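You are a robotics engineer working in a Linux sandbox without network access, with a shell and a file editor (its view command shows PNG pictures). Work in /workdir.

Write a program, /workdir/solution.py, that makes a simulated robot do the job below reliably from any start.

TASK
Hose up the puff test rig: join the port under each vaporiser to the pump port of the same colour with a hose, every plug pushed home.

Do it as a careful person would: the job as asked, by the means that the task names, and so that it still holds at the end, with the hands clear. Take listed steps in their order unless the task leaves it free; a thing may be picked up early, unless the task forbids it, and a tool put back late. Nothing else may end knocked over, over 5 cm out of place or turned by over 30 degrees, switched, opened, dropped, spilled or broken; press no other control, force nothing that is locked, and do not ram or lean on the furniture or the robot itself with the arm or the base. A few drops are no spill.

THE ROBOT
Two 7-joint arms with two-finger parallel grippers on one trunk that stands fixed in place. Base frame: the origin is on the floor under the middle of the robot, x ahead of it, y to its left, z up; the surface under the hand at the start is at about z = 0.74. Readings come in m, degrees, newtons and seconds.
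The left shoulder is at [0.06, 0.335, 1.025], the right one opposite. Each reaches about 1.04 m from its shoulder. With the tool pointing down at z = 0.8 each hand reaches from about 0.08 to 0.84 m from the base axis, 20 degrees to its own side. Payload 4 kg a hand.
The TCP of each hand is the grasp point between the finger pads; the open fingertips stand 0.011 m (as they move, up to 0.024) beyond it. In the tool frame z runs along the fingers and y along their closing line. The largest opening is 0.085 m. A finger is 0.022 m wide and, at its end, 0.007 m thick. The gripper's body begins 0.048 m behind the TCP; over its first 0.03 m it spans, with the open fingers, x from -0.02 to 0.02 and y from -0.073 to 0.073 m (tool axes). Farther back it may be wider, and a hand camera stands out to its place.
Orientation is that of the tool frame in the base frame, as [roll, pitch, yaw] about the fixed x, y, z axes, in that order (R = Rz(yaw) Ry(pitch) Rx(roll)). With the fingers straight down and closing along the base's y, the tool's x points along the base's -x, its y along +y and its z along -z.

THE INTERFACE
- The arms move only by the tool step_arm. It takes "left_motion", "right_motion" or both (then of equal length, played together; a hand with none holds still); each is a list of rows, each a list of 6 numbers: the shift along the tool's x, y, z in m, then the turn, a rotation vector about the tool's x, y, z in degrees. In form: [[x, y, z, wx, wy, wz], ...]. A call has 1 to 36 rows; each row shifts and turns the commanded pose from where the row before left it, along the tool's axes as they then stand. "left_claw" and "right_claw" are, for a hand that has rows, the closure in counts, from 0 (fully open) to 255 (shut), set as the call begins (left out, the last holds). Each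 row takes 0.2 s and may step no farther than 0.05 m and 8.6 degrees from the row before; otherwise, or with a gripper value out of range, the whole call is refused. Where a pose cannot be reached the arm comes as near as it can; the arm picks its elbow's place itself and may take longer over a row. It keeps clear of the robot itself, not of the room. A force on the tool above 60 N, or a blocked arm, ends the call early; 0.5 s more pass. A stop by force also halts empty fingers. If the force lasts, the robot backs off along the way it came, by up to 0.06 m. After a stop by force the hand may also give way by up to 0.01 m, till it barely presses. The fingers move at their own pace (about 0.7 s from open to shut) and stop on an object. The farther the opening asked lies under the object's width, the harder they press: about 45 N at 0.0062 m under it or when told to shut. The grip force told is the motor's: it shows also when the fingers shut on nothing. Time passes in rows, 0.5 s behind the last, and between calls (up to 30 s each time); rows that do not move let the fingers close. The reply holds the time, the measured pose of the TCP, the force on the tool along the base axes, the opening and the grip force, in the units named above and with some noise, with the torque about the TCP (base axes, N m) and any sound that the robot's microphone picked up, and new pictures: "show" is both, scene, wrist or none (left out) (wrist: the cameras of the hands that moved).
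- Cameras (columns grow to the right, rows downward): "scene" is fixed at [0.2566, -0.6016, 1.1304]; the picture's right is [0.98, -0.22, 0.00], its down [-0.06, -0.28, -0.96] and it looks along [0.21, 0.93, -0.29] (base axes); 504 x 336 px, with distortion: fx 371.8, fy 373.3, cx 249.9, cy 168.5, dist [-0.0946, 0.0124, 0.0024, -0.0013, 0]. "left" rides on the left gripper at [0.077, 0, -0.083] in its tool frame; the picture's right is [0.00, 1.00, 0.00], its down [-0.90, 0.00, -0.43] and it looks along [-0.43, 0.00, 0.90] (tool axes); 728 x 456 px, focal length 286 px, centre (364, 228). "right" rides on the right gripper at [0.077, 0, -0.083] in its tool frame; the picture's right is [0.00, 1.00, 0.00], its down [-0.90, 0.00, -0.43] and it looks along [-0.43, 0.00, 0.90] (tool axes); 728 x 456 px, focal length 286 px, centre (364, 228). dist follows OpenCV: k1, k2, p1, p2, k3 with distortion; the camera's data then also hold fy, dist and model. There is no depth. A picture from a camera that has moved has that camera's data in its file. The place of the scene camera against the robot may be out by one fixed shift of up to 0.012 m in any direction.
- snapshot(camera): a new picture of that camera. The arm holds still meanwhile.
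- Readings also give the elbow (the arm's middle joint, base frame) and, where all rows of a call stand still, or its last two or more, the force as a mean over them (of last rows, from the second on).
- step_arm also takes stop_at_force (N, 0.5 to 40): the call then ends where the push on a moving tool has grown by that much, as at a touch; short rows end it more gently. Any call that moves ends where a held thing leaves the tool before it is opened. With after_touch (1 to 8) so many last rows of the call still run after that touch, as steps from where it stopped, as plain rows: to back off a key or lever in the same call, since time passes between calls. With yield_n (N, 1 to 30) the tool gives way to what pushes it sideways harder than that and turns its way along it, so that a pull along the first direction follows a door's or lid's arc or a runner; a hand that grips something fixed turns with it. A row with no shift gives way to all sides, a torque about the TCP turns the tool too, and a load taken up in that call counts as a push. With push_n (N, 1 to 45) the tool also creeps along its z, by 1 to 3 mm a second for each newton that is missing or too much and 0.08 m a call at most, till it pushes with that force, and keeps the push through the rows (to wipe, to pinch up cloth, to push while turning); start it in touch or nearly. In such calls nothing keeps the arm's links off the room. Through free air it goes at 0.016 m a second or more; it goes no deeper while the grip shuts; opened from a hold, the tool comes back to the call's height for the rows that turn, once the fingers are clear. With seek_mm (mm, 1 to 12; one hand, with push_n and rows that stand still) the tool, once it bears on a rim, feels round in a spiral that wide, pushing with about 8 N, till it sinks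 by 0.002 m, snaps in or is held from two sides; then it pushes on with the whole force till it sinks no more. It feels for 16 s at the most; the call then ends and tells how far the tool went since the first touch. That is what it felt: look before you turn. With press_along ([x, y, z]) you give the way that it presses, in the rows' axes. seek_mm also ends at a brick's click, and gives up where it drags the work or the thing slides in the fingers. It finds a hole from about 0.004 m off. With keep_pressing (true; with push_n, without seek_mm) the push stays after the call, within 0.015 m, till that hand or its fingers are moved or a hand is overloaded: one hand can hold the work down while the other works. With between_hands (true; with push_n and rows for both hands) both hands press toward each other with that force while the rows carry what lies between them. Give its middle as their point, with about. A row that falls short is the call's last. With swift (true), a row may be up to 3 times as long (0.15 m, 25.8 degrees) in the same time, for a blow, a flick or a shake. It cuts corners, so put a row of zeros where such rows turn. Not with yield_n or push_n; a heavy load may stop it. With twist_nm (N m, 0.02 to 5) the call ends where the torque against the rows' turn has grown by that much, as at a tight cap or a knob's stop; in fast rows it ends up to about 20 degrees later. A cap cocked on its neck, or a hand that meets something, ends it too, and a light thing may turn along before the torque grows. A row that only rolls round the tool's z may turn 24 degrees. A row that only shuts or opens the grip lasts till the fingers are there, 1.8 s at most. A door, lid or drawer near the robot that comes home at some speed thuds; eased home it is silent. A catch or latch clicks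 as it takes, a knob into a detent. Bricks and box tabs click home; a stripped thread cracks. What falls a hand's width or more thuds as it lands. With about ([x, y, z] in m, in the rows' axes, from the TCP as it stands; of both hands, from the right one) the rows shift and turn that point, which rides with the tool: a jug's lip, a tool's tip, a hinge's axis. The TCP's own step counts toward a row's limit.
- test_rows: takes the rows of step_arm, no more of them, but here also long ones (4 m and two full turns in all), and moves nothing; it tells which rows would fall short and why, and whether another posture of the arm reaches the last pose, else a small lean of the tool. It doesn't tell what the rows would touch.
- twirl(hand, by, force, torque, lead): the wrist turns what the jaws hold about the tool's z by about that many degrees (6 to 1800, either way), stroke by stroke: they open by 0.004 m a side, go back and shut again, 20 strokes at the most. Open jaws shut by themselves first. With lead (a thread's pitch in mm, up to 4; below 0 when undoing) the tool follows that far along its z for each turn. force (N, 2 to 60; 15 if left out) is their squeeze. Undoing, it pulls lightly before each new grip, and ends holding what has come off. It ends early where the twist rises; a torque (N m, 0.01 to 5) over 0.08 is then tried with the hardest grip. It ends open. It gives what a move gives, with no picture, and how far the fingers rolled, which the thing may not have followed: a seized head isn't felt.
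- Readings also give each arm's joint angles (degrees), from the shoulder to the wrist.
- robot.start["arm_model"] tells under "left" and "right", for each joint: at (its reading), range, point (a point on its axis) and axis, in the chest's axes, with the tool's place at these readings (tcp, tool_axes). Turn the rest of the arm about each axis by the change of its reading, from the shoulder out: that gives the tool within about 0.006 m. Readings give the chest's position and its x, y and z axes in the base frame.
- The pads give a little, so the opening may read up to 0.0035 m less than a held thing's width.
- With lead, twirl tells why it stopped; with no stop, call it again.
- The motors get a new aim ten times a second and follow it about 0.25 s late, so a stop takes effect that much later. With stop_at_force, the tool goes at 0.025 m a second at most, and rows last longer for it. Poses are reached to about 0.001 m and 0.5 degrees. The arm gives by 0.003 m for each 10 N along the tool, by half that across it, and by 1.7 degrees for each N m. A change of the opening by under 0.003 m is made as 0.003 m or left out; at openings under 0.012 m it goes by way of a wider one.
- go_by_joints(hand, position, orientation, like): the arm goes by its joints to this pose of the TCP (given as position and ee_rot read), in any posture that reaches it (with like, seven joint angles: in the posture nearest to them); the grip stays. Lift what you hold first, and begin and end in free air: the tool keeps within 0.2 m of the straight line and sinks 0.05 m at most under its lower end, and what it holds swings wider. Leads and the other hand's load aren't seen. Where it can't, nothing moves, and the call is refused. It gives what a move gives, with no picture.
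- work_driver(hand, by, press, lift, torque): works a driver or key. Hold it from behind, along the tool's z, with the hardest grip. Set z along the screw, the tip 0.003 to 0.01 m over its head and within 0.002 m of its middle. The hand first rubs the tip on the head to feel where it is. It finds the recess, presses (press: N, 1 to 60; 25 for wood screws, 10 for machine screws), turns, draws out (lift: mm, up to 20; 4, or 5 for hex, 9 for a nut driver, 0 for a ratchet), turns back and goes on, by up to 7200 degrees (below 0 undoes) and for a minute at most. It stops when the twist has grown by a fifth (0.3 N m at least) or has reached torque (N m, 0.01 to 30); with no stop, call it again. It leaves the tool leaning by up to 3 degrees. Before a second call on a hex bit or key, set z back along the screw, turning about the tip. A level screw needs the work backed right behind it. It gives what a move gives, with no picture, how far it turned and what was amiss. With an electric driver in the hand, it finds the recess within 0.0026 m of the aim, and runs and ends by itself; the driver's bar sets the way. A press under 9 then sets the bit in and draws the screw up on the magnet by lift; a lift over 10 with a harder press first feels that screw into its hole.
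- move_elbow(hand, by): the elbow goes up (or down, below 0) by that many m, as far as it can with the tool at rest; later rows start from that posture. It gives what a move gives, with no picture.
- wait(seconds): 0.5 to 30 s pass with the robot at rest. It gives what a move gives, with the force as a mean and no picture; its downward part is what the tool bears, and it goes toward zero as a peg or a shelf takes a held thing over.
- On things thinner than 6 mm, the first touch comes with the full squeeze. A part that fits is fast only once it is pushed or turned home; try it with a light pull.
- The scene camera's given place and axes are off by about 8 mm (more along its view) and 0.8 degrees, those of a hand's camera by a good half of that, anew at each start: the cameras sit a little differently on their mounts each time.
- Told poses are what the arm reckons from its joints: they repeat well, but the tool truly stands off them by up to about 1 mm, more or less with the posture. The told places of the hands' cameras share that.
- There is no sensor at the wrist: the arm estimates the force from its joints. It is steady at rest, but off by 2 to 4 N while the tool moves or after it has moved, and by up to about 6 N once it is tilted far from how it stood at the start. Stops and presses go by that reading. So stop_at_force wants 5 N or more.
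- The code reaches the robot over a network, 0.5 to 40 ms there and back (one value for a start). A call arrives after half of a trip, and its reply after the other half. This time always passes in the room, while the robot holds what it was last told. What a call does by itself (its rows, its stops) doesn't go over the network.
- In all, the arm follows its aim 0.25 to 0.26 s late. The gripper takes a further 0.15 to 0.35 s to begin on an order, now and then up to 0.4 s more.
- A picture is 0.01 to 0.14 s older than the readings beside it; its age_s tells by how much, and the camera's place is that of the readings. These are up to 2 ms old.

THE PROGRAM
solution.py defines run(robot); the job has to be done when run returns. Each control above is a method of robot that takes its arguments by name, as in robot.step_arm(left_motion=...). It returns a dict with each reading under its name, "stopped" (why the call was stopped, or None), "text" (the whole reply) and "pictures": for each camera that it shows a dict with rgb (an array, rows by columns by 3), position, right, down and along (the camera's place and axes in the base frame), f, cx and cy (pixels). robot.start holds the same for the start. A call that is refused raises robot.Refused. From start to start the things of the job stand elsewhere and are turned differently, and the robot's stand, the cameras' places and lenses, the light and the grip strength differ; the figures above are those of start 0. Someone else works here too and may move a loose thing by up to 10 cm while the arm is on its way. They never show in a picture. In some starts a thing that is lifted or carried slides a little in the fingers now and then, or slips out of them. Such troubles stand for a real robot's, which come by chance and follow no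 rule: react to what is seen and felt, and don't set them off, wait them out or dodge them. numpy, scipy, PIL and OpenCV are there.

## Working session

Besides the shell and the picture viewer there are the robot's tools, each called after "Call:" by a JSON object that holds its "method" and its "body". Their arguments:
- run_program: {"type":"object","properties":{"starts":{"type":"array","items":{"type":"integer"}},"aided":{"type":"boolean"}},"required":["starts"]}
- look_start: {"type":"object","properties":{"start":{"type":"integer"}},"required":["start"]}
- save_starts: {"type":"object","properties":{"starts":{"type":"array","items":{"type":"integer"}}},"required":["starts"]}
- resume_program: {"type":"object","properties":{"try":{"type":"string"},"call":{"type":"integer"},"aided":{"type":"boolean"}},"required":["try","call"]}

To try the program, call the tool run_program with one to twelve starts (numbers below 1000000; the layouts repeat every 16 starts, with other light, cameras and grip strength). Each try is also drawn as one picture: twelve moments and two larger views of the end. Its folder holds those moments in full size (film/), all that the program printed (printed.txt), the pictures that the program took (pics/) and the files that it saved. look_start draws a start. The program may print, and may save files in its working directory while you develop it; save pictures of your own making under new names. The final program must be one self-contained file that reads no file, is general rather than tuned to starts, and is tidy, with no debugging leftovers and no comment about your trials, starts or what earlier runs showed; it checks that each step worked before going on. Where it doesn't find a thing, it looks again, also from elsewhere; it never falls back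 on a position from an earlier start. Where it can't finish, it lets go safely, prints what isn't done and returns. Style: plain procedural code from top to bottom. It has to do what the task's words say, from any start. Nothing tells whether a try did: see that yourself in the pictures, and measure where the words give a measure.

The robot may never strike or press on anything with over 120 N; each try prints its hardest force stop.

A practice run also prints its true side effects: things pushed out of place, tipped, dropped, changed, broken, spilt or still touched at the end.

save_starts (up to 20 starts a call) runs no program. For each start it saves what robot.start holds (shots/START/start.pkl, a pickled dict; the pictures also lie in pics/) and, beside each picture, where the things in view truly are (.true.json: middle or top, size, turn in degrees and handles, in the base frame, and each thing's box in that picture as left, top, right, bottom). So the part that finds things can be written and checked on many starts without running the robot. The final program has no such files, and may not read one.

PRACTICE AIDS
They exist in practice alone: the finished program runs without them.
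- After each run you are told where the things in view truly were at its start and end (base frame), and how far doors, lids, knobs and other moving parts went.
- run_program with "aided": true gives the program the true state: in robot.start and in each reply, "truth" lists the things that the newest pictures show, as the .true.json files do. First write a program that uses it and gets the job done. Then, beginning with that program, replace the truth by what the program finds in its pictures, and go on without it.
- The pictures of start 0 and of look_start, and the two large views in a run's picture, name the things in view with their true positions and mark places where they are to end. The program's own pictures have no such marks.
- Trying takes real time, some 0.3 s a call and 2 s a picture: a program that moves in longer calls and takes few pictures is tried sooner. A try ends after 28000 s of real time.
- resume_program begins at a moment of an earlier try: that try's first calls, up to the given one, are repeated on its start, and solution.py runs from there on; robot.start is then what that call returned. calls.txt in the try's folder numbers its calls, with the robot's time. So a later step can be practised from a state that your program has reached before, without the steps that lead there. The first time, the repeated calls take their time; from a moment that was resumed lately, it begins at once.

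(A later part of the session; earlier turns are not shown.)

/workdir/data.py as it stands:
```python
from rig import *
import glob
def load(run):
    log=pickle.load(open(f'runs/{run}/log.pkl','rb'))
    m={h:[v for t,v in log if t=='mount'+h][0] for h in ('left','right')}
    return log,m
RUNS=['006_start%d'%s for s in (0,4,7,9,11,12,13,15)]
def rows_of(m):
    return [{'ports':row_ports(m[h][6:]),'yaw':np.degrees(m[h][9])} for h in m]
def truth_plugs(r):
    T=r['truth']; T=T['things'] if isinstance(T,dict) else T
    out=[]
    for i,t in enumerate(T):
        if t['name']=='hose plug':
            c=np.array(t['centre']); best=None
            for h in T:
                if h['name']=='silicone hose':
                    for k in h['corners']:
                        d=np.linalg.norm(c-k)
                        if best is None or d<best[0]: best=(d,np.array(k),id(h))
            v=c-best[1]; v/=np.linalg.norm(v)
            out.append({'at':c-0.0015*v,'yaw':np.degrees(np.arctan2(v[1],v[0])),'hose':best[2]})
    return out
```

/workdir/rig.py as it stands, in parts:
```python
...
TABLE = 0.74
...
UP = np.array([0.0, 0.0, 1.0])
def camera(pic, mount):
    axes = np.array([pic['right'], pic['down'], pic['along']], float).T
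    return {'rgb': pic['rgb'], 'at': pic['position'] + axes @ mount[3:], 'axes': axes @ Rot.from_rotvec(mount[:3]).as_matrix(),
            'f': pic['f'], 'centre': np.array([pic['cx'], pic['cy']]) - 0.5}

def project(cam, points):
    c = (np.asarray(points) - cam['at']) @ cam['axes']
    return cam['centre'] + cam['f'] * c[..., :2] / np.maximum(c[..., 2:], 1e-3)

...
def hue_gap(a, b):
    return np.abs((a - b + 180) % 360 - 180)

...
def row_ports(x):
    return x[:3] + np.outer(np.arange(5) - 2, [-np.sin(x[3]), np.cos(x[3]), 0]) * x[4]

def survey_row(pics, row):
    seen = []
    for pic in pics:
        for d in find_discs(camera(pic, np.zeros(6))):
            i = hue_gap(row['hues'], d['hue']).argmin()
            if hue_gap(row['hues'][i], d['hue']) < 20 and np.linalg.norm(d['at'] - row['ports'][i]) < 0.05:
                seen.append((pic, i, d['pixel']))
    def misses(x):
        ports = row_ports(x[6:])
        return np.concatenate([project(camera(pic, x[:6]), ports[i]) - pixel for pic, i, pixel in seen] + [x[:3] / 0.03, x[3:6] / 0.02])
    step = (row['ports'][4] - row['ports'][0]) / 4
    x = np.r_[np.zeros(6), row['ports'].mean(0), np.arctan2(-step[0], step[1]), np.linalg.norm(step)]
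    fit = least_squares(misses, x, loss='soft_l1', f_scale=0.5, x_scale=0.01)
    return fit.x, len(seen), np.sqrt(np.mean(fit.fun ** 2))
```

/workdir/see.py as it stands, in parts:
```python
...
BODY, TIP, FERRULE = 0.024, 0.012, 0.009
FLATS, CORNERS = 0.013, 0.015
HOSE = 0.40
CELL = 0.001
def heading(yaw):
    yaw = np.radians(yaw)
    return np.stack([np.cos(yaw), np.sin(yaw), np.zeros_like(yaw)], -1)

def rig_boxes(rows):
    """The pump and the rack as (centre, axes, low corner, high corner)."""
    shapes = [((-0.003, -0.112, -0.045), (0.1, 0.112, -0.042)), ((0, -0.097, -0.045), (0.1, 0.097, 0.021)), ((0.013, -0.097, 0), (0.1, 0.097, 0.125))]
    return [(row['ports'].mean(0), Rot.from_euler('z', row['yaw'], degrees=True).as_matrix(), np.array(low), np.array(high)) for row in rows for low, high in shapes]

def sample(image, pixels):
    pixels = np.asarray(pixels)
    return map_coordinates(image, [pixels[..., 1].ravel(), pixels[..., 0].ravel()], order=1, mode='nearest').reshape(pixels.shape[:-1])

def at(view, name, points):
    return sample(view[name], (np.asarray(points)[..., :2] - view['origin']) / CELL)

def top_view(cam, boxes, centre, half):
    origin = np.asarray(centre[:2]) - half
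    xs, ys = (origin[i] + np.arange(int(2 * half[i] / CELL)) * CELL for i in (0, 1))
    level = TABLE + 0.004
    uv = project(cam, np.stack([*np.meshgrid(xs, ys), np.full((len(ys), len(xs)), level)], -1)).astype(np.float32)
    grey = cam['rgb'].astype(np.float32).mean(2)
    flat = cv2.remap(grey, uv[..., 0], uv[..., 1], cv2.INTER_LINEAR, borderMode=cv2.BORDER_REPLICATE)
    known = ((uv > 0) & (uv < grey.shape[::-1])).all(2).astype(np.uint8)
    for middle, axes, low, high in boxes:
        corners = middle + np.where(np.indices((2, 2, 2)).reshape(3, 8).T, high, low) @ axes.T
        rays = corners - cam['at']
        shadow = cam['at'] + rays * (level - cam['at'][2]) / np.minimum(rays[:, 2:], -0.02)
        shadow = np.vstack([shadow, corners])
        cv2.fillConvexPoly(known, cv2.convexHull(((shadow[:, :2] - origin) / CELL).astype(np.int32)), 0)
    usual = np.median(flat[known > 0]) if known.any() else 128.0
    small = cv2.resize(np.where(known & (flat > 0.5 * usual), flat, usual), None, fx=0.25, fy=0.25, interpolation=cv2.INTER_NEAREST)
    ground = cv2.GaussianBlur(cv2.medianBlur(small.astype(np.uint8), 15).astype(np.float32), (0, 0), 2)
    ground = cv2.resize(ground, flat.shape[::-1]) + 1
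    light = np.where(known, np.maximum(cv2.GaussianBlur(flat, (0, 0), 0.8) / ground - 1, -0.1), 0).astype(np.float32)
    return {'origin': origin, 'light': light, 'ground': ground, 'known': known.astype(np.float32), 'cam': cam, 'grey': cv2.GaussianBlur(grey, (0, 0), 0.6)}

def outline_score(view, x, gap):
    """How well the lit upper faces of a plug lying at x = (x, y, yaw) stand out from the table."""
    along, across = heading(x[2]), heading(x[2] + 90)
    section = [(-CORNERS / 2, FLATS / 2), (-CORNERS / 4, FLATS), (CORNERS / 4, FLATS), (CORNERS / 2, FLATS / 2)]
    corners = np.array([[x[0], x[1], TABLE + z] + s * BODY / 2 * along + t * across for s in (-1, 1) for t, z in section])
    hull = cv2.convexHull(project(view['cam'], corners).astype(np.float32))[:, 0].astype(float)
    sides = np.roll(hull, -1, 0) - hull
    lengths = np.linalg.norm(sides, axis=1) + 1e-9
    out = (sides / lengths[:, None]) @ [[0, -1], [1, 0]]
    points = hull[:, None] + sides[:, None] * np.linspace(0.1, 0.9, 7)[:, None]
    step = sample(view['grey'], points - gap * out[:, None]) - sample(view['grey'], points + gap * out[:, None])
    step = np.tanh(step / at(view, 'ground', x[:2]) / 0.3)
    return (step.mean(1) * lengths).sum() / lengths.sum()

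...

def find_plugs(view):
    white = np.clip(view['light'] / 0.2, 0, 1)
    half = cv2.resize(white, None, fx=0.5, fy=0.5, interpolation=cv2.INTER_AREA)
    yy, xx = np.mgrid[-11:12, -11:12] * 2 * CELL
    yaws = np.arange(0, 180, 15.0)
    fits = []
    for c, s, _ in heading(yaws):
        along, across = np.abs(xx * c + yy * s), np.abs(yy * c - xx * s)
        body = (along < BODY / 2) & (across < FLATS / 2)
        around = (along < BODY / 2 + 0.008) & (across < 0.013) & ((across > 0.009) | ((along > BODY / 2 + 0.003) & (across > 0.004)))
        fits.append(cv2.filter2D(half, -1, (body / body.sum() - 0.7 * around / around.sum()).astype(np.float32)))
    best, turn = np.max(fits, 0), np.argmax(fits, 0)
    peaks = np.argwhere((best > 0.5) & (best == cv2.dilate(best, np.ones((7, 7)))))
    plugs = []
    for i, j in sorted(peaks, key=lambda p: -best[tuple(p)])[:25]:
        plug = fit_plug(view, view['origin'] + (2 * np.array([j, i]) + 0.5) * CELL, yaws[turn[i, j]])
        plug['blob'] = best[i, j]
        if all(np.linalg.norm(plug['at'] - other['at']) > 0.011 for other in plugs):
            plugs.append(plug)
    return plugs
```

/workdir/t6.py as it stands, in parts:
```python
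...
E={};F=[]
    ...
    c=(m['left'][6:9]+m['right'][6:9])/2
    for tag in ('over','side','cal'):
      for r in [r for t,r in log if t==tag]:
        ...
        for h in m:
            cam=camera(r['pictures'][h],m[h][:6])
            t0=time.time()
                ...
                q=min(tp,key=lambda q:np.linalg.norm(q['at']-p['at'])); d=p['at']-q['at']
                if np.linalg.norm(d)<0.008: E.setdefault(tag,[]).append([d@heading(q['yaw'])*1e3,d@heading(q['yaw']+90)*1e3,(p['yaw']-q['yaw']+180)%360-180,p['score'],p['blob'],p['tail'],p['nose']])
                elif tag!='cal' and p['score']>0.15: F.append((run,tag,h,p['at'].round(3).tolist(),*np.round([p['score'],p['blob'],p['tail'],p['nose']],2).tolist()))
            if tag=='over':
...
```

```bash
cd /workdir; cat > t7.py <<'EOF'
from data import *
from see import *
tiles=[];C=[]
for run in RUNS:
    log,m=load(run); rows=rows_of(m); boxes=rig_boxes(rows)
    c=(m['left'][6:9]+m['right'][6:9])/2
    tp=truth_plugs([r for t,r in log if t=='over'][0])
    for tag in ('over','side'):
      for r in [r for t,r in log if t==tag]:
        for h in m:
            cam=camera(r['pictures'][h],m[h][:6])
            view=top_view(cam,boxes,c-[0.16,0,0],np.array([0.2,0.42])); pl=find_plugs(view)
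            rgb=cv2.GaussianBlur(cam['rgb'].astype(np.float32),(0,0),0.7); warm=(rgb[...,0]+rgb[...,1]-2*rgb[...,2])/2/rgb.mean(2)
            cc=[]
            for p in pl:
                if (p['at'][1]>c[1])!=(h=='left'): continue
                q=min(tp,key=lambda q:np.linalg.norm(q['at']-p['at'])); d=p['at']-q['at']
                e=abs((p['yaw']-q['yaw']+180)%360-180)
                if np.linalg.norm(d)<0.008:
                    a=heading(q['yaw'])
                    cc.append([sample(warm,project(cam,q['at']+np.outer(s,a)+[0,0,z]+t*np.cross(UP,a))).mean() for s,z,t in (([-0.005,0,0.005],0.006,0),([0.016,0.018,0.022],0.001,0),([-0.016,-0.018],0.001,0),([-0.026,-0.03],0,0),([0.01,0,-0.01],0,0.016))])
                    if np.linalg.norm(d[:2])>0.0025 or e>5:
                        uv=project(cam,p['at']).astype(int); im=cv2.copyMakeBorder(cam['rgb'][...,::-1],50,50,50,50,0)[uv[1]+5:uv[1]+95,uv[0]+5:uv[0]+95]
                        im=cv2.resize(im,None,fx=2,fy=2,interpolation=cv2.INTER_CUBIC)
                        for pp,col in ((p,(0,0,255)),(q,(0,200,0))):
                            w=(project(cam,pp['at']+np.outer([0,0.024],heading(pp['yaw'])))-uv+45.25)*2
                            cv2.line(im,tuple(w[0].astype(int)),tuple(w[1].astype(int)),col,1); cv2.circle(im,tuple(w[0].astype(int)),2,col,-1)
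                        cv2.putText(im,run[9:]+tag[0]+h[0]+' %.2f'%p['score'],(2,12),0,0.45,(0,255,255),1); tiles.append(im)
            if cc and tag=='over': cc=np.array(cc); print(run,h,np.round(np.median(cc[:,:4]-cc[:,4:],0),2),np.round((cc[:,:3]-cc[:,3:4]).min(0),2))
while len(tiles)%8: tiles.append(np.zeros_like(tiles[0]))
cv2.imwrite('v/a.png',np.vstack([np.hstack(tiles[i:i+8]) for i in range(0,len(tiles),8)]))
EOF
python3 t7.py
```

```text
006_start0 left [ 0.06  0.11  0.09 -0.01] [0.06 0.08 0.09]
006_start0 right [ 0.06  0.15  0.18 -0.  ] [0.06 0.14 0.14]
006_start4 left [0.07 0.13 0.16 0.  ] [0.05 0.11 0.12]
006_start4 right [ 0.07  0.15  0.14 -0.  ] [0.07 0.13 0.1 ]
006_start7 left [ 0.07  0.12  0.17 -0.01] [0.06 0.06 0.15]
006_start7 right [ 0.06  0.13  0.17 -0.  ] [0.07 0.13 0.13]
006_start9 left [ 0.06  0.12  0.12 -0.  ] [0.06 0.12 0.12]
006_start9 right [0.08 0.11 0.16 0.05] [0.01 0.05 0.05]
006_start11 left [0.07 0.13 0.16 0.01] [0.06 0.09 0.12]
006_start11 right [ 0.07  0.12  0.15 -0.  ] [0.07 0.12 0.14]
006_start12 left [0.08 0.11 0.16 0.02] [0.02 0.04 0.06]
006_start12 right [0.06 0.15 0.12 0.05] [0.   0.08 0.05]
006_start13 left [ 0.03  0.09  0.03 -0.01] [0.03 0.1  0.03]
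006_start13 right [ 0.06  0.13  0.19 -0.  ] [0.06 0.1  0.11]
006_start15 left [ 0.06  0.12  0.15 -0.  ] [0.06 0.09 0.11]
006_start15 right [ 0.07  0.12  0.16 -0.  ] [0.06 0.11 0.12]
```

View /workdir/v/a.png

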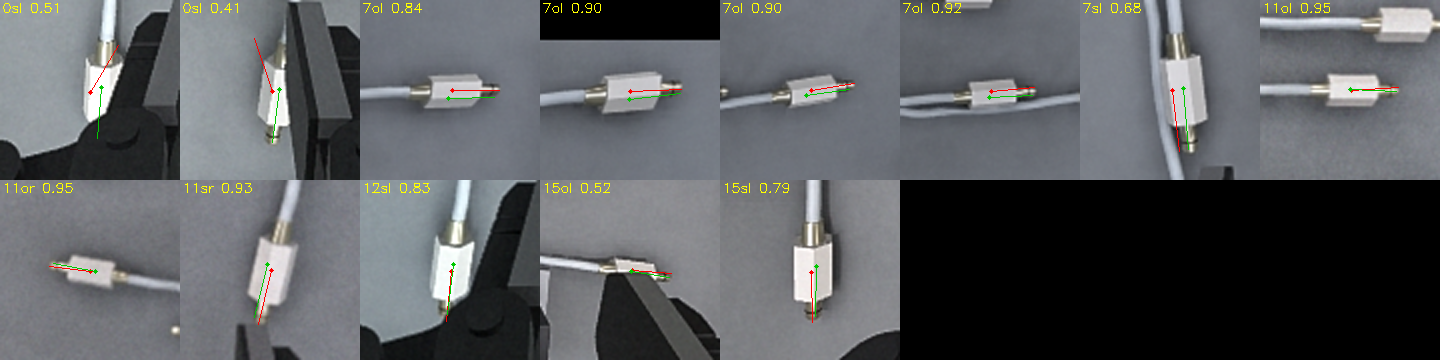

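```bash
cd /workdir; python3 - <<'EOF'
s=open('see.py').read()
s=s.replace("""'cam': cam, 'grey': cv2.GaussianBlur(grey, (0, 0), 0.6)}""","""'cam': cam, **shades(cam)}""")
s=s.replace("def top_view","""def shades(cam):
    \"\"\"Brightness and yellowness of a picture: plugs are warm white with brass ends, hoses are cold white.\"\"\"
    rgb = cv2.GaussianBlur(cam['rgb'].astype(np.float32), (0, 0), 0.7)
    grey = rgb.mean(2)
    return {'grey': grey, 'warm': (rgb[..., :2].mean(2) - rgb[..., 2]) / (grey + 20)}

def top_view""")
a=s.index("def outline_score"); b=s.index("def find_plugs")
s=s[:a]+'''def plug_cues(view, x, gap):
    """How well the outline and the two brass ends of a plug lying at x = (x, y, yaw) show in the picture."""
    cam, along, across = view['cam'], heading(x[2]), heading(x[2] + 90)
    centre = np.array([x[0], x[1], TABLE + FLATS / 2])
    section = [(-CORNERS / 2, 0), (-CORNERS / 4, FLATS / 2), (CORNERS / 4, FLATS / 2), (CORNERS / 2, 0)]
    corners = np.array([centre + s * BODY / 2 * along + t * across + z * UP for s in (-1, 1) for t, z in section])
    hull = cv2.convexHull(project(cam, corners).astype(np.float32))[:, 0].astype(float)
    sides = np.roll(hull, -1, 0) - hull
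    lengths = np.linalg.norm(sides, axis=1) + 1e-9
    out = gap * (sides / lengths[:, None]) @ [[0, -1], [1, 0]]
    points = hull[:, None] + sides[:, None] * np.linspace(0.1, 0.9, 7)[:, None]
    step = sample(view['grey'], points - out[:, None]) - sample(view['grey'], points + out[:, None])
    outline = np.tanh(step / at(view, 'ground', centre) / 0.3).mean(1) @ lengths / lengths.sum()
    spots = centre + np.array([-20, -18, -16, -8, -4, 0, 4, 8, 16, 18, 20])[:, None] * 0.001 * along
    spots[3:8] += UP * 0.004
    width = np.array([6, 6, 6, 10, 10, 10, 10, 10, 6, 6, 6])[:, None] * 0.001 * across
    warm = [sample(view['warm'], project(cam, spots + k * width)) for k in (-0.3, 0, 0.3, -1, 1)]
    warm = np.mean(warm[:3], 0) - np.mean(warm[3:], 0)
    return outline, np.tanh(np.r_[warm[:3], warm[8:]] / 0.1).mean(), np.tanh(warm[3:8] / 0.06).mean()

def fit_plug(view, xy, yaw):
    scale = view['cam']['f'] / np.linalg.norm(view['cam']['at'] - [*xy, TABLE])
    x, unit = np.array([*xy, yaw]), np.array([0.0015, 0.0015, 5])
    for gap in (max(2.0, 0.002 * scale), 1.3):
        best = minimize(lambda d: -np.dot(plug_cues(view, x + d * unit, gap), (0.5, 0.3, 0.2)), np.zeros(3), method='Nelder-Mead',
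                        options={'initial_simplex': np.vstack([np.zeros(3), np.eye(3)]), 'xatol': 0.07, 'fatol': 0.01})
        x = x + best.x * unit
    centre = np.array([x[0], x[1], TABLE + FLATS / 2])
    tails = [max(at(view, 'light', centre + side * (0.021 * heading(x[2]) + np.outer(np.linspace(0.003, 0.02, 8), heading(x[2] + bend)))).clip(0, 0.3).mean()
                 for bend in (-16, -8, 0, 8, 16)) for side in (1, -1)]
    yaw = x[2] + (180 if tails[0] > tails[1] else 0)
    return {'at': centre, 'yaw': (yaw + 180) % 360 - 180, 'score': -best.fun, 'tail': max(tails), 'nose': min(tails), 'cues': plug_cues(view, x, 1.3)}

'''+s[b:]
open('see.py','w').write(s)
s=open('rig.py').read()
s=s.replace("[x[:3] / 0.03, x[3:6] / 0.02]","[x[:3] / PR[0], x[3:6] / PR[1]]").replace("def survey_row","PR=[0.03,0.02]\ndef survey_row")
open('rig.py','w').write(s)
s=open('t6.py').read()
s=s.replace("('over','side','cal')","('over','side')").replace("p['tail'],p['nose']])","p['tail'],p['nose'],*p['cues']])").replace("p['nose']],2)","p['nose'],*p['cues']],2)")
s=s.replace("                q=min(tp","                if (p['at'][1]-c[1])*(1 if h=='left' else -1)<-0.03 or project(cam,p['at'])[1]>255: continue\n                q=min(tp")
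open('t6.py','w').write(s)
EOF
python3 t6.py
cat > t8.py <<'EOF'
from data import *
import rig
from see import *
np.set_printoptions(precision=2,suppress=True,linewidth=200)
D=[]
for run in RUNS:
    log,m=load(run); D.append((log,m))
for pr in ([0.03,0.02],[0.01,0.01],[0.004,0.005],[0.002,0.005]):
    rig.PR[:]=pr; E=[];PE=[]
    for log,m in D:
        rows=rows_of(m); boxes=rig_boxes(rows); c=(m['left'][6:9]+m['right'][6:9])/2
        tp=truth_plugs([r for t,r in log if t=='over'][0])
        for h in m:
            pics=[r['pictures'][h] for t,r in log if t=='cal']
            hues=np.array([275,220,133,45,1.]) if h=='left' else np.array([220,133,275,1,45.])
            v,n,rms=survey_row(pics,{'ports':row_ports(m[h][6:]),'hues':hues})
            y0=0.192 if h=='left' else -0.052
            PE.append([(v[6]-0.639+0.025)%0.05-0.025,(v[7]-y0+0.025)%0.05-0.025,v[8]-0.785,v[9]/10,v[10]-0.036])
            cam=camera([r for t,r in log if t=='side'][0]['pictures'][h],v[:6])
            for p in find_plugs(top_view(cam,boxes,c-[0.16,0,0],np.array([0.2,0.42]))):
                q=min(tp,key=lambda q:np.linalg.norm(q['at']-p['at'])); d=p['at']-q['at']
                if np.linalg.norm(d)<0.008 and project(cam,p['at'])[1]<255: E.append(d[:2]*1e3)
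    print(pr,'plug rms',np.sqrt(np.mean(np.square(E),0)),np.abs(E).max(0),'port',np.mean(PE,0)*1e3,np.std(PE,0)*1e3)
EOF
python3 t8.py
```

```text
0.2678654193878174
over 77
[[-1.38 -1.94 -4.16  0.7   0.89  0.22  0.    0.78  0.6   0.32]
 [-1.   -1.67 -2.78  0.78  0.91  0.29  0.01  0.84  0.7   0.58]
 [ 0.73  0.03 -0.11  0.85  0.99  0.3   0.03  0.93  0.83  0.69]
 [ 2.28  2.56  1.93  0.89  1.    0.3   0.1   0.97  0.89  0.84]
 [ 2.68  3.25  2.56  0.9   1.    0.3   0.2   0.98  0.91  0.86]]
side 52
[[-1.04 -1.59 -3.94  0.53  0.83  0.27  0.    0.54  0.45  0.47]
 [-0.94 -1.48 -2.    0.81  0.88  0.28  0.    0.82  0.78  0.52]
 [ 0.43  0.29 -0.05  0.87  0.99  0.3   0.02  0.94  0.89  0.69]
 [ 2.12  1.75  2.46  0.91  1.    0.3   0.14  0.97  0.92  0.8 ]
 [ 2.49  2.08  2.64  0.92  1.    0.3   0.19  0.98  0.93  0.82]]
29
('006_start13', 'side', 'right', [0.348, -0.185, 0.746], 0.42, 0.73, 0.3, 0.07, 0.36, 0.39, 0.62)
('006_start7', 'side', 'right', [0.347, -0.147, 0.746], 0.38, 0.74, 0.3, 0.06, 0.34, 0.35, 0.56)
('006_start11', 'side', 'left', [0.348, 0.217, 0.746], 0.38, 0.78, 0.18, 0.0, 0.3, 0.35, 0.64)
('006_start12', 'over', 'left', [0.389, 0.389, 0.746], 0.38, 0.68, 0.15, 0.05, 0.04, 0.57, 0.95)
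('006_start9', 'over', 'right', [0.46, 0.06, 0.746], 0.37, 0.56, 0.3, 0.29, 0.54, 0.17, 0.25)
('006_start11', 'side', 'right', [0.345, -0.135, 0.746], 0.36, 0.7, 0.3, 0.13, 0.41, 0.32, 0.3)
('006_start15', 'side', 'right', [0.347, -0.203, 0.746], 0.36, 0.73, 0.3, 0.05, 0.3, 0.29, 0.6)
('006_start7', 'over', 'left', [0.546, 0.239, 0.746], 0.34, 0.66, 0.3, 0.3, 0.53, 0.35, -0.16)
('006_start4', 'over', 'right', [0.459, 0.036, 0.746], 0.3, 0.6, 0.3, 0.21, 0.59, 0.01, 0.02)
('006_start9', 'side', 'left', [0.339, 0.21, 0.746], 0.3, 0.65, 0.06, 0.0, 0.22, 0.39, 0.36)
[0.03, 0.02] plug rms [0.91 1.01] [1.84 2.52] port [-0.12 -0.01  0.11  0.07  0.04] [0.56 0.71 0.78 0.45 0.21]
[0.01, 0.01] plug rms [0.91 1.02] [1.76 2.62] port [-0.12 -0.02  0.11  0.06  0.04] [0.58 0.73 0.81 0.46 0.21]
[0.004, 0.005] plug rms [0.95 1.04] [1.73 2.66] port [-0.13 -0.03  0.14  0.03  0.02] [0.59 0.75 0.87 0.53 0.21]
[0.002, 0.005] plug rms [1.03 1.02] [2.37 2.75] port [-0.15 -0.06  0.17 -0.1   0.  ] [0.63 0.77 0.94 0.68 0.22]
```

```bash
cd /workdir; sed -i 's/\[x\[:3\] \/ PR\[0\], x\[3:6\] \/ PR\[1\]\]/[x[:6] \/ 0.02]/; /^PR=/d' rig.py; python3 - <<'EOF'
s=open('see.py').read()
s=s.replace("        if all(np.linalg.norm(plug['at']","        if plug['score'] > 0.5 and all(np.linalg.norm(plug['at']")
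s+='''
def join_views(left, right, y):
    """One map of the table from the two hands' views, each on its own side of y."""
    ys = left['origin'][1] + np.arange(left['light'].shape[0])[:, None] * CELL
    share = np.clip(0.5 + (ys - y) / 0.02, 0.001, 0.999)
    a, b = share * left['known'], (1 - share) * right['known']
    light = ((a * left['light'] + b * right['light']) / (a + b + 1e-9)).astype(np.float32)
    ridge = cv2.GaussianBlur(light, (0, 0), 1.0) - 0.7 * cv2.GaussianBlur(light, (0, 0), 4.0)
    ridge = np.clip(ridge / (0.35 * np.percentile(light, 98.5) + 0.02), 0, 1.2)
    return {'origin': left['origin'], 'light': light, 'ridge': ridge, 'known': np.maximum(left['known'], right['known'])}

def trace_hose(table, plug, plugs):
    """Follows the hose from a plug; gives for each other plug that it may end at the cost and the path."""
    step, bends = 0.005, np.array([-15, -9, -4, 0, 4, 9, 15.0])
    rear = (BODY / 2 + FERRULE)
    spots = np.array([plug['at'] - rear * heading(plug['yaw'])])
    yaws, costs, paths = np.array([plug['yaw'] + 180]), np.zeros(1), spots[:, None]
    ends = {}
    for n in range(1, int(1.08 * HOSE / step)):
        yaws = (yaws[:, None] + bends).ravel()
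        parent = np.repeat(np.arange(len(spots)), len(bends))
        spots = spots[parent] + step * heading(yaws)
        seen = (at(table, 'ridge', spots) + at(table, 'ridge', spots - step / 2 * heading(yaws))) / 2
        costs = (costs[:, None] + (bends / 15) ** 2).ravel() + 2 * np.clip(1 - seen, 0, 1) ** 2
        order = np.argsort(costs)
        cells = np.column_stack([spots[order, :2] / 0.003, yaws[order] / 8]).round()
        keep = order[np.sort(np.unique(cells @ [1e6, 1e3, 1], return_index=True)[1])[:250]]
        spots, yaws, costs = spots[keep], yaws[keep], costs[keep]
        paths = np.concatenate([paths[parent[keep]], spots[:, None]], 1)
        for k, other in enumerate(plugs):
            if other is not plug and n * step > 0.9 * HOSE:
                miss = np.linalg.norm(spots - other['at'] + rear * heading(other['yaw']), axis=1)
                total = costs + (miss / 0.003) ** 2 + (hue_gap(yaws, other['yaw']) / 12) ** 2 + ((n * step - HOSE) / 0.006) ** 2
                if total.min() < ends.get(k, (np.inf,))[0]:
                    ends[k] = (total.min(), paths[total.argmin()])
    return ends

def pair_up(costs, free, alone=40):
    """The cheapest way to pair the plugs; a plug may stay alone at a price."""
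    if len(free) < 2:
        return alone * len(free), []
    first, rest = free[0], free[1:]
    total, pairs = pair_up(costs, rest)
    best = (total + alone, pairs)
    for other in rest:
        if costs[first, other] < 2 * alone:
            total, pairs = pair_up(costs, [k for k in rest if k != other])
            best = min(best, (total + costs[first, other], pairs + [(first, other)]))
    return best
'''
open('see.py','w').write(s)
EOF
cat > t9.py <<'EOF'
from data import *
from see import *
np.set_printoptions(precision=2,suppress=True,linewidth=200)
ims=[]
for run in RUNS+['005_start1','005_start2']:
    if run.startswith('005'):
        log=pickle.load(open(f'runs/{run}/log.pkl','rb')); m={}
        for h in ('left','right'):
            hues=np.array([275,220,133,45,1.]) if h=='left' else np.array([220,133,275,1,45.])
            m[h]=survey_row([r['pictures'][h] for t,r in log if t=='cal'],{'ports':row_ports(np.array([0.639,0.192 if h=='left' else -0.052,0.785,0,0.036])),'hues':hues})[0]
    else: log,m=load(run)
    rows=rows_of(m); boxes=rig_boxes(rows); c=(m['left'][6:9]+m['right'][6:9])/2
    r=[r for t,r in log if t=='over'][0]; tp=truth_plugs(r); t0=time.time()
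    V={h:top_view(camera(r['pictures'][h],m[h][:6]),boxes,c-[0.16,0,0],np.array([0.2,0.42])) for h in m}
    plugs=[p for h in m for p in find_plugs(V[h]) if (p['at'][1]>c[1])==(h=='left')]
    T=join_views(V['left'],V['right'],c[1])
    ends=[trace_hose(T,p,plugs) for p in plugs]
    C=np.full((len(plugs),)*2,999.)
    for i,e in enumerate(ends):
        for k,(v,path) in e.items(): C[i,k]=v
    C=np.minimum(C,C.T); tot,pairs=pair_up(C,list(range(len(plugs))))
    hid=[min(tp,key=lambda q:np.linalg.norm(q['at']-p['at']))['hose'] for p in plugs]
    alt=[]
    for i,j in pairs:
        C2=C.copy(); C2[i,j]=C2[j,i]=999; alt.append(pair_up(C2,list(range(len(plugs))))[0]-tot)
    print(run,len(plugs),[hid[i]==hid[j] for i,j in pairs].count(True),np.array([C[i,j] for i,j in pairs]),np.array(alt),[len(ends[i][j][1])-1 for i,j in pairs],round(time.time()-t0,1))
    im=cv2.cvtColor((T['ridge']*200).astype(np.uint8),cv2.COLOR_GRAY2BGR)
    for n,(i,j) in enumerate(pairs):
        cv2.polylines(im,[((ends[i][j][1][:,:2]-T['origin'])/CELL).round().astype(np.int32)],False,[(0,0,255),(0,255,0),(255,100,0),(0,255,255),(255,0,255)][n],1)
    ims.append(im.transpose(1,0,2)[::-1,::-1][30:350,70:770])
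cv2.imwrite('v/a.png',np.vstack([np.hstack([ims[i],ims[j]]) for i,j in ((2,4),(8,7))]))
EOF
python3 t9.py
```

```text
006_start0 10 5 [3.97 3.71 3.73 3.66 4.58] [76.03 76.29 76.27 76.34 75.42] [80, 80, 80, 80, 79] 1.1
006_start4 10 5 [6.25 3.56 3.94 5.21 2.66] [73.75 76.44 76.06 74.79 77.34] [79, 79, 79, 80, 79] 1.3
006_start7 10 5 [3.31 7.03 4.95 3.53 4.02] [76.69 72.97 75.05 76.47 75.98] [79, 80, 79, 79, 79] 1.1
006_start9 10 5 [2.3  3.23 3.59 4.33 9.29] [77.7  76.77 76.41 75.67 70.71] [79, 79, 79, 79, 79] 1.1
006_start11 10 5 [3.83 3.48 3.63 4.82 4.71] [76.17 71.58 71.58 75.18 75.29] [80, 79, 80, 79, 79] 1.4
006_start12 10 5 [4.7  4.54 6.89 4.51 3.43] [75.3  75.46 73.11 75.49 76.57] [80, 79, 80, 79, 80] 1.1
006_start13 10 5 [4.62 6.09 4.14 3.44 3.59] [75.38 73.91 75.86 76.56 76.41] [79, 79, 79, 79, 79] 1.1
006_start15 10 5 [4.9  3.81 3.67 3.69 5.99] [75.1  56.25 56.25 67.9  67.9 ] [79, 79, 79, 79, 79] 1.1
005_start1 10 5 [4.17 4.57 3.66 4.37 3.84] [75.83 75.43 76.34 75.63 76.16] [79, 79, 79, 79, 79] 1.0
005_start2 10 5 [ 4.32 37.83  3.75  4.42  3.53] [75.68 42.17 76.25 75.58 76.47] [79, 76, 79, 79, 79] 1.0
```

View /workdir/v/a.png

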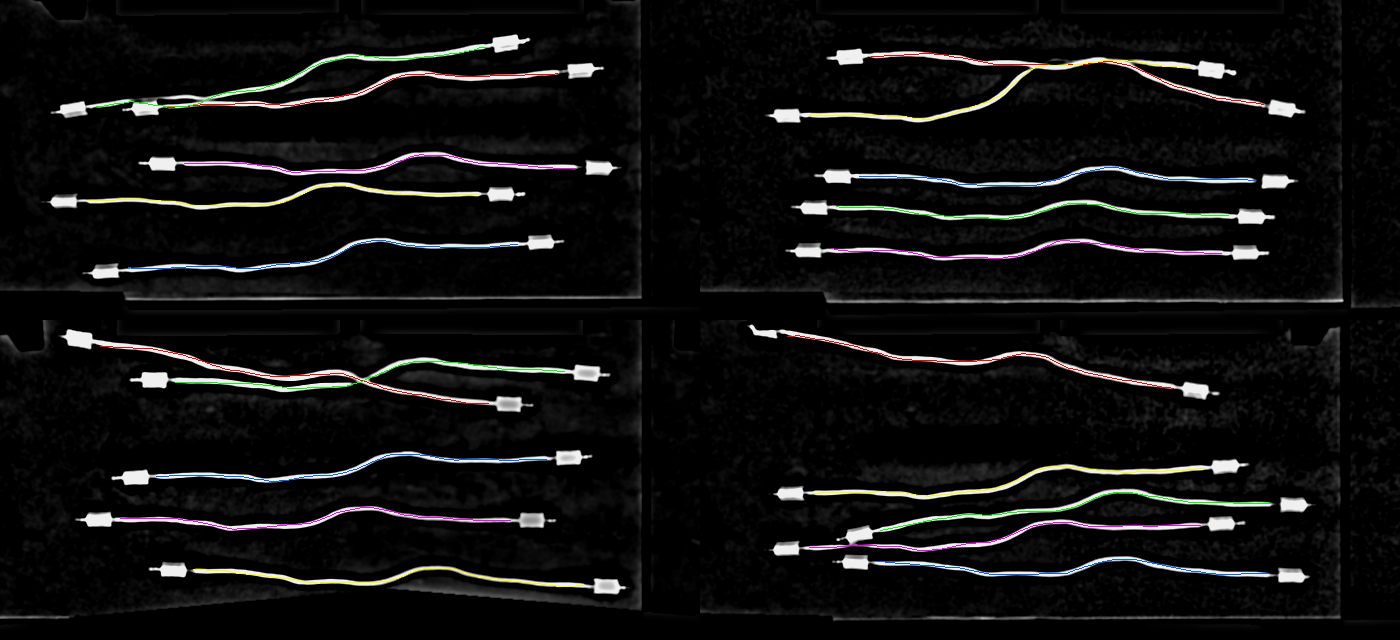

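```bash
cd /workdir && ls && cat base.py && cat rig.py
```

```text
base.py
data.py
ml.py
mont.py
pics
rig.py
runs
see.py
shots
solution.py
start0
survey_run.py
t1.py
t2.py
t3.py
t4.py
t5.py
t6.py
t7.py
t8.py
t9.py
v
import time, pickle
import numpy as np
import cv2
from scipy.spatial.transform import Rotation as Rot

DOWN = np.diag([-1.0, 1.0, -1.0])

def tool_axes(yaw=0.0, lean=0.0):
    return Rot.from_euler('z', yaw, degrees=True).as_matrix() @ Rot.from_euler('y', -lean, degrees=True).as_matrix() @ DOWN

def pose_of(r, hand):
    return np.array(r[hand + '_position'], float), Rot.from_euler('xyz', r[hand + '_ee_rot'], degrees=True).as_matrix()

def rows_between(p0, R0, p1, R1, n=None, step=0.04, turn=7.5):
    w = Rot.from_matrix(R0.T @ R1).as_rotvec()
    if n is None:
        n = max(1, int(np.ceil(np.linalg.norm(p1 - p0) / step)), int(np.ceil(np.degrees(np.linalg.norm(w)) / turn)))
    rows = []
    for i in range(n):
        R = R0 @ Rot.from_rotvec(w * i / n).as_matrix()
        rows.append([*(R.T @ (p1 - p0) / n), *np.degrees(w / n)])
    return [[float(v) for v in r] for r in rows]

def arm_pose(model, q, chest):
    """Tool place, tool axes, joint points and joint axes for the joint angles q (degrees)."""
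    R, t = np.eye(3), np.zeros(3)
    points, axes = [], []
    for at, point, axis, angle in zip(model['at'], model['point'], model['axis'], q):
        points.append(R @ point + t)
        axes.append(R @ axis)
        T = Rot.from_rotvec(np.radians(angle - at) * np.array(axis) / np.linalg.norm(axis)).as_matrix()
        t = R @ (point - T @ point) + t
        R = R @ T
    return R @ model['tcp'] + t + chest, R @ np.array(model['tool_axes']).T, np.array(points) + chest, np.array(axes)

def solve_arm(model, chest, p, R, q0, rest=None, n=40):
    q = np.array(q0, float)
    for _ in range(n):
        pp, RR, pts, ax = arm_pose(model, q, chest)
        e = np.r_[p - pp, 0.3 * Rot.from_matrix(R @ RR.T).as_rotvec()]
        J = np.vstack([np.cross(ax, pp - pts).T, 0.3 * ax.T])
        Ji = J.T @ np.linalg.inv(J @ J.T + 1e-4 * np.eye(6))
        dq = Ji @ e
        if rest is not None:
            dq += (np.eye(7) - Ji @ J) @ (0.3 * np.radians(rest - q) * np.array([0, 0, 1, 0, 0, 0, 0]))
        q += np.degrees(dq) / max(1, np.abs(dq).max() / 0.3)
    return q, np.linalg.norm(e)

def tool_axes(yaw=0.0, lean=0.0, roll=0.0):
    return Rot.from_euler('ZXY', [yaw, roll, -lean], degrees=True).as_matrix() @ DOWN

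def dbg(*a):
    with open('dbg.txt', 'a') as f: print(*a, file=f)

class X:
    def __init__(s, robot):
        s.robot = robot; s.r = robot.start; s.log = []; s.model = robot.start.get('arm_model')
    def note(s, r, tag, hands):
        s.r = r; s.log.append((tag, r))
        for h in hands:
            dbg(len(s.log), tag, h, r[h + '_position'], r[h + '_ee_rot'], 'F', r[h + '_wrist_force'], 'w', r[h + '_grip_width'], r[h + '_gripper_force'], r['stopped'], r['time_s'], [round(v) for v in r[h + '_joint angles']])
        extra = [l for l in r['text'].split('\n') if not l.startswith(('left_', 'right_', 'chest', 'time_s', 'left joints', 'right joints'))]
        if extra: dbg('    ', extra)
        return r
    def go(s, tag='', still=2, step=0.04, show='none', **kw):
        tg = {h: kw.pop(h) for h in ('left', 'right') if h in kw}
        n = max(len(rows_between(*pose_of(s.r, h), np.array(t[0], float), t[1], step=step)) for h, t in tg.items())
        for h, t in tg.items():
            kw[h + '_motion'] = rows_between(*pose_of(s.r, h), np.array(t[0], float), t[1], n=n) + [[0.0] * 6] * still
        return s.note(s.robot.step_arm(show=show, **kw), tag, tg)
    def shift(s, tag='', n=1, still=2, show='none', **kw):
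        tg = {h: kw.pop(h) for h in ('left', 'right') if h in kw}
        for h, d in tg.items():
            R = pose_of(s.r, h)[1]
            kw[h + '_motion'] = [[*map(float, R.T @ np.array(d, float) / n), 0, 0, 0]] * n + [[0.0] * 6] * still
        return s.note(s.robot.step_arm(show=show, **kw), tag, tg)
    def joints(s, hand, p, R, j3=-30):
        q0 = np.array([0, 40, j3, 100, 30, 40, 120.])
        q, e = solve_arm(s.model[hand], np.array(s.r['chest position']), np.array(p), R, q0, rest=q0)
        r = s.robot.go_by_joints(hand=hand, position=list(p), orientation=Rot.from_matrix(R).as_euler('xyz', degrees=True).tolist(), like=q.tolist())
        return s.note(r, 'joints', [hand])
    def save(s):
        pickle.dump(s.log, open('log.pkl', 'wb'))
from base import *
from scipy.optimize import least_squares
TABLE = 0.74
PORT_HEIGHT = 0.045
PORT_PITCH = 0.036
UP = np.array([0.0, 0.0, 1.0])

def camera(pic, mount):
    axes = np.array([pic['right'], pic['down'], pic['along']], float).T
    return {'rgb': pic['rgb'], 'at': pic['position'] + axes @ mount[3:], 'axes': axes @ Rot.from_rotvec(mount[:3]).as_matrix(),
            'f': pic['f'], 'centre': np.array([pic['cx'], pic['cy']]) - 0.5}

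def project(cam, points):
    c = (np.asarray(points) - cam['at']) @ cam['axes']
    return cam['centre'] + cam['f'] * c[..., :2] / np.maximum(c[..., 2:], 1e-3)

def sight(cam, pixels):
    uv = (np.asarray(pixels, float) - cam['centre']) / cam['f']
    return np.concatenate([uv, np.ones_like(uv[..., :1])], -1) @ cam['axes'].T

def on_level(cam, pixels, z):
    rays = sight(cam, pixels)
    return cam['at'] + rays * (z - cam['at'][2]) / np.minimum(rays[..., 2:], -1e-3)

def hue_gap(a, b):
    return np.abs((a - b + 180) % 360 - 180)

def find_discs(cam):
    hsv = cv2.cvtColor(cv2.GaussianBlur(cam['rgb'].astype(np.float32) / 255, (0, 0), 0.7), cv2.COLOR_RGB2HSV)
    chroma = hsv[..., 1] * hsv[..., 2]
    discs = []
    for least in (0.4, 0.52, 0.3):
        mask = ((hsv[..., 1] > least) & (chroma > 0.25 * least)).astype(np.uint8)
        for contour in cv2.findContours(mask, cv2.RETR_LIST, cv2.CHAIN_APPROX_NONE)[0]:
            if not 24 < len(contour) < 400:
                continue
            (u, v), (a, b), angle = cv2.fitEllipse(contour)
            if not a > max(7, 0.3 * b) or abs(cv2.contourArea(contour) / (np.pi * a * b / 4) - 1) > 0.025:
                continue
            if any(np.hypot(*(d['pixel'] - (u, v))) < a / 2 for d in discs):
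                continue
            box = np.s_[max(0, int(v - b / 2)):int(v + b / 2) + 2, max(0, int(u - b / 2)):int(u + b / 2) + 2]
            vv, uu = np.indices(mask.shape)[(slice(None), *box)]
            c, s = np.cos(np.radians(angle)), np.sin(np.radians(angle))
            radius = 2 * np.hypot(((uu - u) * c + (vv - v) * s) / a, ((vv - v) * c - (uu - u) * s) / b)
            ring, bore = (radius > 0.55) & (radius < 0.85), radius < 0.22
            if not bore.any() or mask[box][ring].mean() < 0.9:
                continue
            colour = np.median(chroma[box][ring])
            if np.median(chroma[box][bore]) > 0.7 * colour or np.median(hsv[box][..., 2][bore]) > np.median(hsv[box][..., 2][ring]):
                continue
            weight = np.clip((0.85 * colour - chroma[box]) / (0.5 * colour), 0, 1) * (radius < 0.55)
            pixel = np.array([(weight * uu).sum(), (weight * vv).sum()]) / weight.sum()
            hue = np.degrees(np.angle(np.exp(1j * np.radians(hsv[box][..., 0][ring])).mean())) % 360
            discs.append({'pixel': pixel, 'hue': hue, 'at': on_level(cam, pixel, TABLE + PORT_HEIGHT)})
    return discs

def find_rows(cam):
    discs = find_discs(cam)
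    spots = np.array([d['at'] for d in discs])
    rows = []
    for first in spots:
        for last in spots:
            step = (last - first) / 4
            if step[1] < 0 or abs(np.linalg.norm(step) / PORT_PITCH - 1) > 0.2:
                continue
            gaps = np.linalg.norm(first + np.arange(5)[:, None, None] * step - spots, axis=2)
            hues = np.array([discs[i]['hue'] for i in gaps.argmin(1)])
            if gaps.min(1).max() < 0.005 and np.sort(hue_gap(hues[:, None], hues), 1)[:, 1].min() > 20:
                rows.append({'ports': spots[gaps.argmin(1)], 'hues': hues})
    return rows

def row_ports(x):
    return x[:3] + np.outer(np.arange(5) - 2, [-np.sin(x[3]), np.cos(x[3]), 0]) * x[4]

def survey_row(pics, row):
    seen = []
    for pic in pics:
        for d in find_discs(camera(pic, np.zeros(6))):
            i = hue_gap(row['hues'], d['hue']).argmin()
            if hue_gap(row['hues'][i], d['hue']) < 20 and np.linalg.norm(d['at'] - row['ports'][i]) < 0.05:
                seen.append((pic, i, d['pixel']))
    def misses(x):
        ports = row_ports(x[6:])
        return np.concatenate([project(camera(pic, x[:6]), ports[i]) - pixel for pic, i, pixel in seen] + [x[:6] / 0.02])
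    step = (row['ports'][4] - row['ports'][0]) / 4
    x = np.r_[np.zeros(6), row['ports'].mean(0), np.arctan2(-step[0], step[1]), np.linalg.norm(step)]
    fit = least_squares(misses, x, loss='soft_l1', f_scale=0.5, x_scale=0.01)
    return fit.x, len(seen), np.sqrt(np.mean(fit.fun ** 2))
```

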